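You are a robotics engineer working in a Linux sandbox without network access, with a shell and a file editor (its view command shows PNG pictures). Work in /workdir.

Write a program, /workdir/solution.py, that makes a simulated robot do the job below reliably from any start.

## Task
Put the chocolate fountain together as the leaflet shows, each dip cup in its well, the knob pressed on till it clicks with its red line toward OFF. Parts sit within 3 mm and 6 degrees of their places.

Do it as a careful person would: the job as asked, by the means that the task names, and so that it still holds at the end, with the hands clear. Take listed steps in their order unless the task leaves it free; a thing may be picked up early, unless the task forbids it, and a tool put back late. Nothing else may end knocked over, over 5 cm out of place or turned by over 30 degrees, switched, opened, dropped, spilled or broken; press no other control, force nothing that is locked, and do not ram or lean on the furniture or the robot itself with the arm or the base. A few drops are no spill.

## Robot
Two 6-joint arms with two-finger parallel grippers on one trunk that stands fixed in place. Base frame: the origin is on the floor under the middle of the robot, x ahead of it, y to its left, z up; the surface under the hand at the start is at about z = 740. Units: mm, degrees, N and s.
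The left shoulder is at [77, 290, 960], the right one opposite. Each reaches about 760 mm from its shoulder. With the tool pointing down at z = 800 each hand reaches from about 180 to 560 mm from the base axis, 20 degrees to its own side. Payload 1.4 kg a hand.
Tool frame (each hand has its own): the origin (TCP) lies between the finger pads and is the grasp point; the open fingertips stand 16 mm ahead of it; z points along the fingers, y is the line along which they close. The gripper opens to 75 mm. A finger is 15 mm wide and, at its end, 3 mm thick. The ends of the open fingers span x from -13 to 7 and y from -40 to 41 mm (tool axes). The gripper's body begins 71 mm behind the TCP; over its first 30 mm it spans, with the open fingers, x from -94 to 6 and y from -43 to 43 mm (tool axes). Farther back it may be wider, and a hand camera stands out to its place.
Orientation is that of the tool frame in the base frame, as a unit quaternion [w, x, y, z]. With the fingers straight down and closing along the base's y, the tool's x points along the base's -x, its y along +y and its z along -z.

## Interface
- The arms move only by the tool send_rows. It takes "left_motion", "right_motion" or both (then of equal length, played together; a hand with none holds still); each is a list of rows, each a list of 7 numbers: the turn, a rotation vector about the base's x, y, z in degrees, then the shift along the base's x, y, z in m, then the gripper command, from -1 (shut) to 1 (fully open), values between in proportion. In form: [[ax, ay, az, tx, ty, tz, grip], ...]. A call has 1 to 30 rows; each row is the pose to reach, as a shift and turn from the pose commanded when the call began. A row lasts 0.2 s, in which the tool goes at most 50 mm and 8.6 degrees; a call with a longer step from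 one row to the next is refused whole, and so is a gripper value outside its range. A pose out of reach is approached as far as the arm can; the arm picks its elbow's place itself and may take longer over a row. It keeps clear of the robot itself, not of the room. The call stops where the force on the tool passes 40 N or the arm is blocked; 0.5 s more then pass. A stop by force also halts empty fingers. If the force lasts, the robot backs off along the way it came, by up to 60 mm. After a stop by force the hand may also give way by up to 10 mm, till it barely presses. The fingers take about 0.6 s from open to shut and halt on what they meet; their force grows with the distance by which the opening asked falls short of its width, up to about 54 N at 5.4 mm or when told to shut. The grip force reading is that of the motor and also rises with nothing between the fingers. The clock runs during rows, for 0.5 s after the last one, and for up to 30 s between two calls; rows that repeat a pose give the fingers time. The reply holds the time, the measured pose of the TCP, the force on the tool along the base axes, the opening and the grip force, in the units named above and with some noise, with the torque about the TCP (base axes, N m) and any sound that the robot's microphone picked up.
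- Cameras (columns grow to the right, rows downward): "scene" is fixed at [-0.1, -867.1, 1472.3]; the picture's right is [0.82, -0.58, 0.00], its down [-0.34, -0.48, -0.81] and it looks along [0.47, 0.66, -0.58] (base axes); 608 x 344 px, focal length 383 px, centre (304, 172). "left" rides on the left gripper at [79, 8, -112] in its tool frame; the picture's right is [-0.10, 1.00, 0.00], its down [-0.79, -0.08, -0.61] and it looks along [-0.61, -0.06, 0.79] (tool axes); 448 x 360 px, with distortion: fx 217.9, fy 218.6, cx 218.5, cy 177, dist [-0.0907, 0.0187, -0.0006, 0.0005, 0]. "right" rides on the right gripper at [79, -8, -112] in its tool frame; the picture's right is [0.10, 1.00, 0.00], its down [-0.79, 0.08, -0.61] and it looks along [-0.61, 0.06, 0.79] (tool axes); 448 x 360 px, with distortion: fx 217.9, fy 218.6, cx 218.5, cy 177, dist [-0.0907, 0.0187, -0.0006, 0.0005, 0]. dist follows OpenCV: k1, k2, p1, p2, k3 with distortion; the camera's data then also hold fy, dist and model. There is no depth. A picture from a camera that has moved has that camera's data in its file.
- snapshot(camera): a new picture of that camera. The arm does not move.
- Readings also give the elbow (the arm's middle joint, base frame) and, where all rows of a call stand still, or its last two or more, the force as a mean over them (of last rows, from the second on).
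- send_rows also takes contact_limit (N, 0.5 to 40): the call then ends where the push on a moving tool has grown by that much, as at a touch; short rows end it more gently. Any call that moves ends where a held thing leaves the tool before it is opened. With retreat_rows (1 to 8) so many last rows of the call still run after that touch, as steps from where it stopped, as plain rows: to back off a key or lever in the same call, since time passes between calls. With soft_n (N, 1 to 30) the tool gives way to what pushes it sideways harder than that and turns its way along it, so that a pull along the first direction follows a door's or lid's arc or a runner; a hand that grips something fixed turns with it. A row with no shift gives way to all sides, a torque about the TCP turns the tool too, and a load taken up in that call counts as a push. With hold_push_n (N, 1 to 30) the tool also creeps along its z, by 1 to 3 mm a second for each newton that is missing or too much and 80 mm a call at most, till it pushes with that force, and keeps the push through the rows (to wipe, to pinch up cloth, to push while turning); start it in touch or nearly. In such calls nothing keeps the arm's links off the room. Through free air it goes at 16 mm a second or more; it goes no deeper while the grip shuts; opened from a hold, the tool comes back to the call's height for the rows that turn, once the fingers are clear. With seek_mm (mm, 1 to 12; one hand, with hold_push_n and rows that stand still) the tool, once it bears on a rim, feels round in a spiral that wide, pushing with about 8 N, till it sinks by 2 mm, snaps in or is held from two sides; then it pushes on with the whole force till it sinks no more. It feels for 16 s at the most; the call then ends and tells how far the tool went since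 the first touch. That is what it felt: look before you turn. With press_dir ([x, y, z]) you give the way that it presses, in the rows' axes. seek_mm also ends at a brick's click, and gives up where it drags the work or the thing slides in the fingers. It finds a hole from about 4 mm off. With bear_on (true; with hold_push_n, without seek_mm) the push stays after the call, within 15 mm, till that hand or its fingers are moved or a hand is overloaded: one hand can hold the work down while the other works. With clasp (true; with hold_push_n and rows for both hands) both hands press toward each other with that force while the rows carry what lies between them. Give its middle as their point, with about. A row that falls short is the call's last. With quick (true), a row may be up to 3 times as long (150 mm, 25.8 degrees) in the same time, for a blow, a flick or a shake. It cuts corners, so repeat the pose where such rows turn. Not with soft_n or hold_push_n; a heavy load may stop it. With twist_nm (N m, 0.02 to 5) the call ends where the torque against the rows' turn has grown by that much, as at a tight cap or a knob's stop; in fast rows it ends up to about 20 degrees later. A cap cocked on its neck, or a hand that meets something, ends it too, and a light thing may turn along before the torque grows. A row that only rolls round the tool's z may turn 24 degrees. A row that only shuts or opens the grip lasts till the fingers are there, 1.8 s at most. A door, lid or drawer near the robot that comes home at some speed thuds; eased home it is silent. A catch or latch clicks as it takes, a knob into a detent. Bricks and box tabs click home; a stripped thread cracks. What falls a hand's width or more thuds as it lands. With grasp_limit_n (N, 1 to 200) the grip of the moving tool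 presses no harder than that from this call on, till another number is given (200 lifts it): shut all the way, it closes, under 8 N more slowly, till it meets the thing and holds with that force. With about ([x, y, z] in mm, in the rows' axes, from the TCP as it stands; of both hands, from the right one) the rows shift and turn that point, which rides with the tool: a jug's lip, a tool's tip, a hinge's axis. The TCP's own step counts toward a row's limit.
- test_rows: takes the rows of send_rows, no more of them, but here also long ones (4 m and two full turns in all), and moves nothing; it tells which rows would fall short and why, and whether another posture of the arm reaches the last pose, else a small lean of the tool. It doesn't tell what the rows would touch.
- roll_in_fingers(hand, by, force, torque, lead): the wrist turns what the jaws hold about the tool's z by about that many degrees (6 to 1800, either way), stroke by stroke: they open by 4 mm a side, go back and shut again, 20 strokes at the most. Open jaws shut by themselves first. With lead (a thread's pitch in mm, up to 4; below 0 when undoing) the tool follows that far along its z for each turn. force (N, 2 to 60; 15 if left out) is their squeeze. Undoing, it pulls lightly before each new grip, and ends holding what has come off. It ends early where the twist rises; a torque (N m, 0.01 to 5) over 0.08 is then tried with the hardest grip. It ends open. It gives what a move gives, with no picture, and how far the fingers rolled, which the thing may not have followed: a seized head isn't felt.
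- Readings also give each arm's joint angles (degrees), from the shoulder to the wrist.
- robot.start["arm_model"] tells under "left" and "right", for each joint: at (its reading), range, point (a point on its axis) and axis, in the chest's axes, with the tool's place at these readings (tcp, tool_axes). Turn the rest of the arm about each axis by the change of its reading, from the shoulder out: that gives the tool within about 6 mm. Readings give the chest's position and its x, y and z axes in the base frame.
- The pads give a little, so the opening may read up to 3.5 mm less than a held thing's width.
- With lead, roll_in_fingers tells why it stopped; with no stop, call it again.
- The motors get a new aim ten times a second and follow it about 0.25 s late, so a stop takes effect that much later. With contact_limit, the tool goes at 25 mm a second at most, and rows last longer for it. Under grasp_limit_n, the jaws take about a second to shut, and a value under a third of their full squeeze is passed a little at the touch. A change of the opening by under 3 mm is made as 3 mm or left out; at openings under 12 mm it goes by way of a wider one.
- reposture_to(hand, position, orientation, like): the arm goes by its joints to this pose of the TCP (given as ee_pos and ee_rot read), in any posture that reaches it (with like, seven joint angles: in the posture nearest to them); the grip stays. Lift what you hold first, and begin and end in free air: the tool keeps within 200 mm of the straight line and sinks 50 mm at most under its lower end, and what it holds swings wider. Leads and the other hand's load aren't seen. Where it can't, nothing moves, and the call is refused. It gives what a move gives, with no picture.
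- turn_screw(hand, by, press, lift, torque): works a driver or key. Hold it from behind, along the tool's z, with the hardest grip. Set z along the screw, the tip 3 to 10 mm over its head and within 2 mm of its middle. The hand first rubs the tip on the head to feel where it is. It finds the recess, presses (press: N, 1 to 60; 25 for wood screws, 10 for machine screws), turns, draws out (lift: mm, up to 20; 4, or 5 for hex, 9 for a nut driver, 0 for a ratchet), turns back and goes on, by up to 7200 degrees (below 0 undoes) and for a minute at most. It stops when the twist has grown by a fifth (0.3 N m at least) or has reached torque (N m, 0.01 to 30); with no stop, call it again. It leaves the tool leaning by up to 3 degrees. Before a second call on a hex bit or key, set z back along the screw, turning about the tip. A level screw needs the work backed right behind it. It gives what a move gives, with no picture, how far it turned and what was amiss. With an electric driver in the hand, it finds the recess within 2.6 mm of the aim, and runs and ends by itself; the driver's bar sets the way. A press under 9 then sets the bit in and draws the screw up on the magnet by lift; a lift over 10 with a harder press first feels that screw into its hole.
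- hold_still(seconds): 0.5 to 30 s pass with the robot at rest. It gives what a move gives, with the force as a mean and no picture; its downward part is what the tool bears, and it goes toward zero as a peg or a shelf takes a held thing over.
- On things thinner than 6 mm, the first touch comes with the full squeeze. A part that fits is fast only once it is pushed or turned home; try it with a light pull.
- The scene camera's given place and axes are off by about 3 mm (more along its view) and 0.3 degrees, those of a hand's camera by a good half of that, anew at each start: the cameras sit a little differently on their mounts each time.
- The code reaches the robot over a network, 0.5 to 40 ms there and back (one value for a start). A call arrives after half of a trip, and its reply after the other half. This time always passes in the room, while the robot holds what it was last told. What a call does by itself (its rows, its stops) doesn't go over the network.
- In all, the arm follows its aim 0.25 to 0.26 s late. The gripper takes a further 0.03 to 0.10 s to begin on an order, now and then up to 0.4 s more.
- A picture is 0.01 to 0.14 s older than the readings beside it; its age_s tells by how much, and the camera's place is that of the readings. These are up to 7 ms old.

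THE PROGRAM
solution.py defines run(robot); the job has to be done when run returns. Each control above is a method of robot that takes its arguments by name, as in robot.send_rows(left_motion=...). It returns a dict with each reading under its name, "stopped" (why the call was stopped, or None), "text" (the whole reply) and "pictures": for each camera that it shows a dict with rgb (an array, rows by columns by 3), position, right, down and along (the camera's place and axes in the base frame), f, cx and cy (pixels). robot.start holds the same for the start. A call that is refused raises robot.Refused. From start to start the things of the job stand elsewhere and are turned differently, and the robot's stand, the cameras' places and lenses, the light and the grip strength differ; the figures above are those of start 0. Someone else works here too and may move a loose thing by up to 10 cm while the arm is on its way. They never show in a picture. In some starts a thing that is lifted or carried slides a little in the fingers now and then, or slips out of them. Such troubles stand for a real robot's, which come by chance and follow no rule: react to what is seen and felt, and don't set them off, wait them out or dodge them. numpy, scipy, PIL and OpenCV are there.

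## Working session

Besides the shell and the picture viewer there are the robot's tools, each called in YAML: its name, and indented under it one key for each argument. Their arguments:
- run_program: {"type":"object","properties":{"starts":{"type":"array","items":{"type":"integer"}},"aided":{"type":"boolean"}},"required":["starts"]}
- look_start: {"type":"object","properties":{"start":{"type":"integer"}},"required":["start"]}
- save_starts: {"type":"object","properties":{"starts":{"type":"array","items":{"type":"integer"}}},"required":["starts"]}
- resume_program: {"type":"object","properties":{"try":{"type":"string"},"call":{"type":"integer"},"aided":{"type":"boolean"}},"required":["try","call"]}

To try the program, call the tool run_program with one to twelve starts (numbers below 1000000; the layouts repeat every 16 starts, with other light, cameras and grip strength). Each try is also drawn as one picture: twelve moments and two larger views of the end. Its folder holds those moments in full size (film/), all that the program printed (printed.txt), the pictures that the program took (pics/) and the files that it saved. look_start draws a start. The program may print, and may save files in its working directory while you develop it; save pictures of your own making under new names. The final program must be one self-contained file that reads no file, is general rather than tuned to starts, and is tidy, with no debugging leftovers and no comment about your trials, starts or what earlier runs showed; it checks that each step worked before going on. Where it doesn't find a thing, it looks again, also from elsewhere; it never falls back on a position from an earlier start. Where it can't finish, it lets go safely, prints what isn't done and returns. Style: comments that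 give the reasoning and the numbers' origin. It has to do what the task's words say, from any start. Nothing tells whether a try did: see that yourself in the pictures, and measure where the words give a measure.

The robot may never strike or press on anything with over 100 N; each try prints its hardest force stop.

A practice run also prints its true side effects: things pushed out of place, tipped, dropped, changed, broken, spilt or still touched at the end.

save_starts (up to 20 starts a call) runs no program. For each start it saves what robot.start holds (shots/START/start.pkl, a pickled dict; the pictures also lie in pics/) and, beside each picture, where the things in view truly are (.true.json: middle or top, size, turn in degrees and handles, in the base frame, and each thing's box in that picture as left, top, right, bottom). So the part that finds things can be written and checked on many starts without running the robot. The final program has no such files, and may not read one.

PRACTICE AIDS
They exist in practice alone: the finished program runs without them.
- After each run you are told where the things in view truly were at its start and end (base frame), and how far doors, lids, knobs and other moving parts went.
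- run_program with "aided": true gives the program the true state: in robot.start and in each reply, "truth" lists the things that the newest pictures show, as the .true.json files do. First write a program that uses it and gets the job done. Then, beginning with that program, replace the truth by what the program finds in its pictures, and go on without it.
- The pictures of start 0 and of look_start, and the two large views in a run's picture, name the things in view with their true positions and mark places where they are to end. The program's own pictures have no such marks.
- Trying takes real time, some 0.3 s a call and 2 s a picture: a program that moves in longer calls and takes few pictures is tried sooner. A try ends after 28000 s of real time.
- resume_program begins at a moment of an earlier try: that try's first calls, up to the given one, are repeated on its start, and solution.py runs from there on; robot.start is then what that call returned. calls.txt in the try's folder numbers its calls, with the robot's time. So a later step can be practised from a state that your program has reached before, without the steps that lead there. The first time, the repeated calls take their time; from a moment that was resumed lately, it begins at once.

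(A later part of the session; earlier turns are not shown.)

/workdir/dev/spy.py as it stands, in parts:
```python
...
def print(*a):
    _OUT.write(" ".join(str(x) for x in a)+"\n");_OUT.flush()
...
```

resume_program:
  try: "061_start230"
  call: 451
  aided: true

```text
start 230: the program ran to its end; ended at 657 s after 2 calls; force stops 0; side effects: none; picture: runs/062_start230/film.png
truly, at the start (base frame, mm): fountain base middle [563.0, -4.0, 777.0], turned 91.0 degrees; fountain basin middle [493.0, 361.0, 769.0], turned 122.0 degrees; long tower sleeve middle [490.0, 210.0, 762.0], turned -94.0 degrees; large fountain tier middle [680.0, 279.0, 756.0], turned -180.0 degrees; short tower sleeve middle [424.0, 181.0, 755.0], turned 13.0 degrees; medium fountain tier middle [420.0, -258.0, 756.0], turned -90.0 degrees; short tower sleeve middle [424.0, -98.0, 755.0], turned 85.0 degrees; small fountain tier middle [461.0, -388.0, 756.0], turned -179.0 degrees; fountain auger middle [651.0, -392.0, 864.0], turned -88.0 degrees; fountain crown middle [349.0, 159.0, 753.0], turned -107.0 degrees; pink dip cup middle [561.0, -387.0, 763.0], turned -82.0 degrees; teal dip cup middle [456.0, -505.0, 763.0], turned -2.0 degrees; yellow dip cup middle [522.0, -267.0, 763.0], turned -126.0 degrees; control knob middle [389.0, -154.0, 749.0], turned -4.0 degrees; auger holder middle [651.0, -392.0, 770.0], turned -88.0 degrees
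truly, at the end (base frame, mm): fountain base middle [563.0, -4.0, 777.0], turned 91.0 degrees; fountain basin middle [545.0, -4.0, 835.0], turned 81.0 degrees; long tower sleeve middle [545.0, -5.0, 878.0], turned -117.0 degrees; large fountain tier middle [544.0, -5.0, 908.0], turned 150.0 degrees; short tower sleeve middle [544.0, -5.0, 931.0], turned 9.0 degrees; medium fountain tier middle [544.0, -6.0, 954.0], turned -66.0 degrees; short tower sleeve middle [544.0, -6.0, 977.0], turned 88.0 degrees; small fountain tier middle [544.0, -6.0, 1000.0], turned -135.0 degrees; fountain auger middle [545.0, -4.0, 922.0], turned -43.0 degrees; fountain crown middle [545.0, -5.0, 1021.0], turned -134.0 degrees; pink dip cup middle [605.0, -121.0, 775.0], turned -55.0 degrees; teal dip cup middle [526.0, -122.0, 775.0], turned 46.0 degrees; yellow dip cup middle [601.0, 116.0, 775.0], turned -105.0 degrees; control knob middle [629.0, -2.0, 775.0], turned 91.0 degrees
refused it found no way there; nothing moved
refused it found no way there; nothing moved
```

```bash
cd /workdir; cp final_keep.py solution.py; cmp solution.py final_2030.py && cmp solution.py runs/061_start230/solution.py && echo restored; ls runs | tail -2; ls runs/062*/pics
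```

```text
restored
061_start235
062_start230ls: cannot access 'runs/062*/pics': No such file or directory
```

```bash
cd /workdir; cat > /tmp/chk.py <<'E'
import numpy as np
# base x,y,yaw | tower xy list | pink teal yellow purple | knob x,y,yaw
D={224:((504,-23,-93),[(522,-23),(523,-24),(523,-24),(523,-24),(523,-25),(522,-25),(522,-24),(523,-24),(521,-25)],[(471,98),(550,93),(457,-138),(538,-143)],(438,-19,-93)),
225:((494,-15,-92),[(512,-16),(512,-17),(513,-17)],[(460,105),(540,101),(450,-131),(530,-135)],(428,-12,-93)),
226:((525,80,-90),[(543,79),(543,80),(544,79),(542,79),(543,78)],[(485,198),(565,198),(485,-37),(564,-38)],(459,80,-89)),
227:((498,71,-93),[(516,69),(517,69),(517,70),(517,71)],[(465,191),(543,187),(452,-45),(532,-48)],(432,74,-94)),
228:((511,-24,-93),[(529,-25),(530,-25),(530,-26)],[(479,97),(557,92),(465,-139),(545,-143)],(445,-20,-93)),
229:((506,-70,-90),[(524,-69),(524,-70),(525,-70),(524,-71)],[(467,49),(546,47),(465,-188),(544,-188)],(440,-69,-90)),
230:((563,-4,91),[(545,-4),(545,-5),(544,-5),(544,-6)],[(605,-121),(526,-122),(601,116),(521,114)],(629,-2,91)),
231:((511,23,-97),[(530,20),(531,20),(531,21),(530,21)],[(488,145),(566,134),(457,-89),(536,-99)],(446,31,-98)),
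232:((492,100,-91),[(510,100),(511,99),(511,100),(512,100),(512,99)],[(454,219),(534,217),(450,-17),(530,-19)],(426,101,-92)),
233:((505,-94,-91),[(523,-95),(524,-95),(524,-94)],[(468,25),(547,24),(463,-211),(543,-212)],(439,-93,-91)),
234:((500,19,-86),[(518,20),(517,21),(518,21)],[(452,133),(532,139),(469,-102),(549,-95)],(434,14,-87)),
235:((483,84,-90),[(501,84),(502,84)],[(442,202),(523,202),(443,-33),(524,-32)],(417,84,-90))}
for k,(b,t,c,kn) in D.items():
    a=np.radians(b[2]+90); R=np.array([[np.cos(a),-np.sin(a)],[np.sin(a),np.cos(a)]]); o=np.array(b[:2])
    f=lambda p:o+R@np.array(p)
    te=max(np.linalg.norm(np.array(p)-f((18,0))) for p in t)
    ce=max(np.linalg.norm(np.array(p)-f(q)) for p,q in zip(c,[(-40,118.2),(40,118.2),(-40,-118.2),(40,-118.2)]))
    print(k,'tower %.1f cups %.1f knob %.1f mm %d deg'%(te,ce,np.linalg.norm(np.array(kn[:2])-f((-66,0))),kn[2]-b[2]))
E
python3 /tmp/chk.py; grep -nE "open\(|pickle|truth|imwrite|#dbg|start [0-9]|np\.load" solution.py; python3 -m py_compile solution.py && echo compiles; sed -n 1,40p solution.py
```

```text
224 tower 1.5 cups 1.3 knob 0.6 mm 0 deg
225 tower 1.7 cups 2.0 knob 0.7 mm -1 deg
226 tower 2.0 cups 1.2 knob 0.0 mm 1 deg
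227 tower 1.5 cups 1.2 knob 0.5 mm -1 deg
228 tower 1.5 cups 2.0 knob 0.6 mm 0 deg
229 tower 1.0 cups 2.0 knob 1.0 mm 0 deg
230 tower 2.0 cups 1.3 knob 0.8 mm 0 deg
231 tower 2.3 cups 2.3 knob 0.5 mm -1 deg
232 tower 2.1 cups 0.5 knob 0.2 mm -1 deg
233 tower 1.2 cups 0.9 knob 0.2 mm 0 deg
234 tower 1.2 cups 1.4 knob 0.4 mm -1 deg
235 tower 1.0 cups 2.4 knob 0.0 mm 0 deg
compiles
"""Put the chocolate fountain together as its leaflet shows.

The order is: knob, the four dip cups, basin, sleeves and tiers in turn, auger, crown.

The arms' readings are off by millimetres and degrees, more than the fits allow. So one
estimate (World) holds the poses of all things together with the errors of the arms' links
and cameras, and every picture of a hand's camera refines it, by matching the outlines of
simple solids to the picture's edges. Each part is looked at before it is grasped, once it is
lifted, over its seat and after it is let go. The last millimetres are felt for. Whatever a
check finds amiss is looked for and tried again.

Lengths are in mm, angles in degrees and forces in N.
"""
import collections
import functools
import itertools

import cv2
import numpy as np
from numpy.lib.stride_tricks import sliding_window_view
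from scipy.optimize import minimize
from scipy.spatial.distance import cdist
from scipy.spatial.transform import Rotation

TABLE_Z = 740.0
UP = np.array([0.0, 0.0, 1.0])
SIDES = ("left", "right")


# ---------------------------------------------------------------- geometry

def turn(vector):
    """Rotation matrix of a rotation vector in degrees."""
    return cv2.Rodrigues(np.radians(np.asarray(vector, float)))[0]


def turn_vector(matrix):
    return Rotation.from_matrix(matrix).as_rotvec(degrees=True)
```

View /workdir/runs/061_start235/film.png

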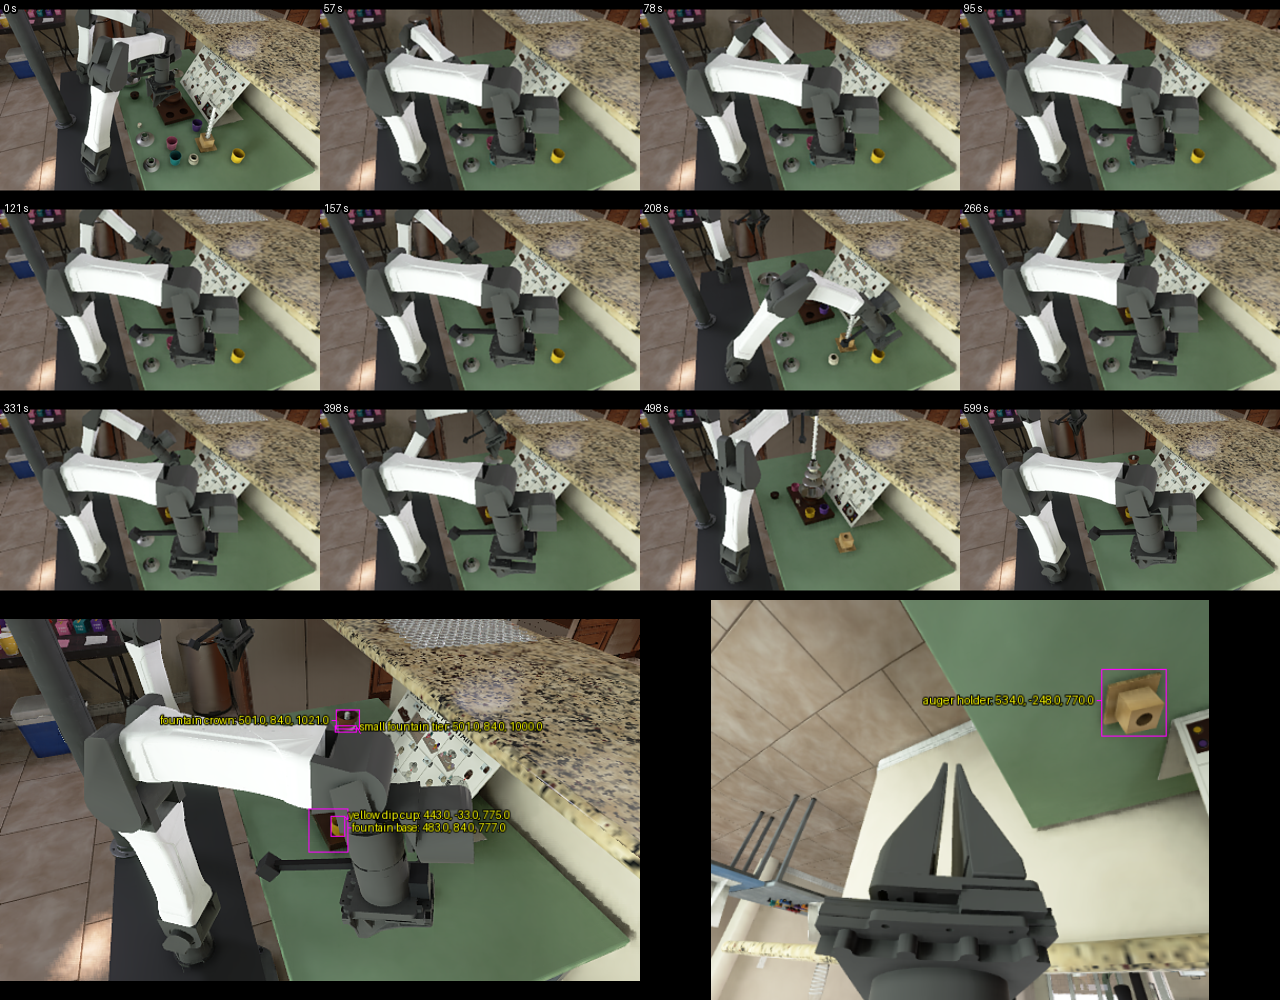

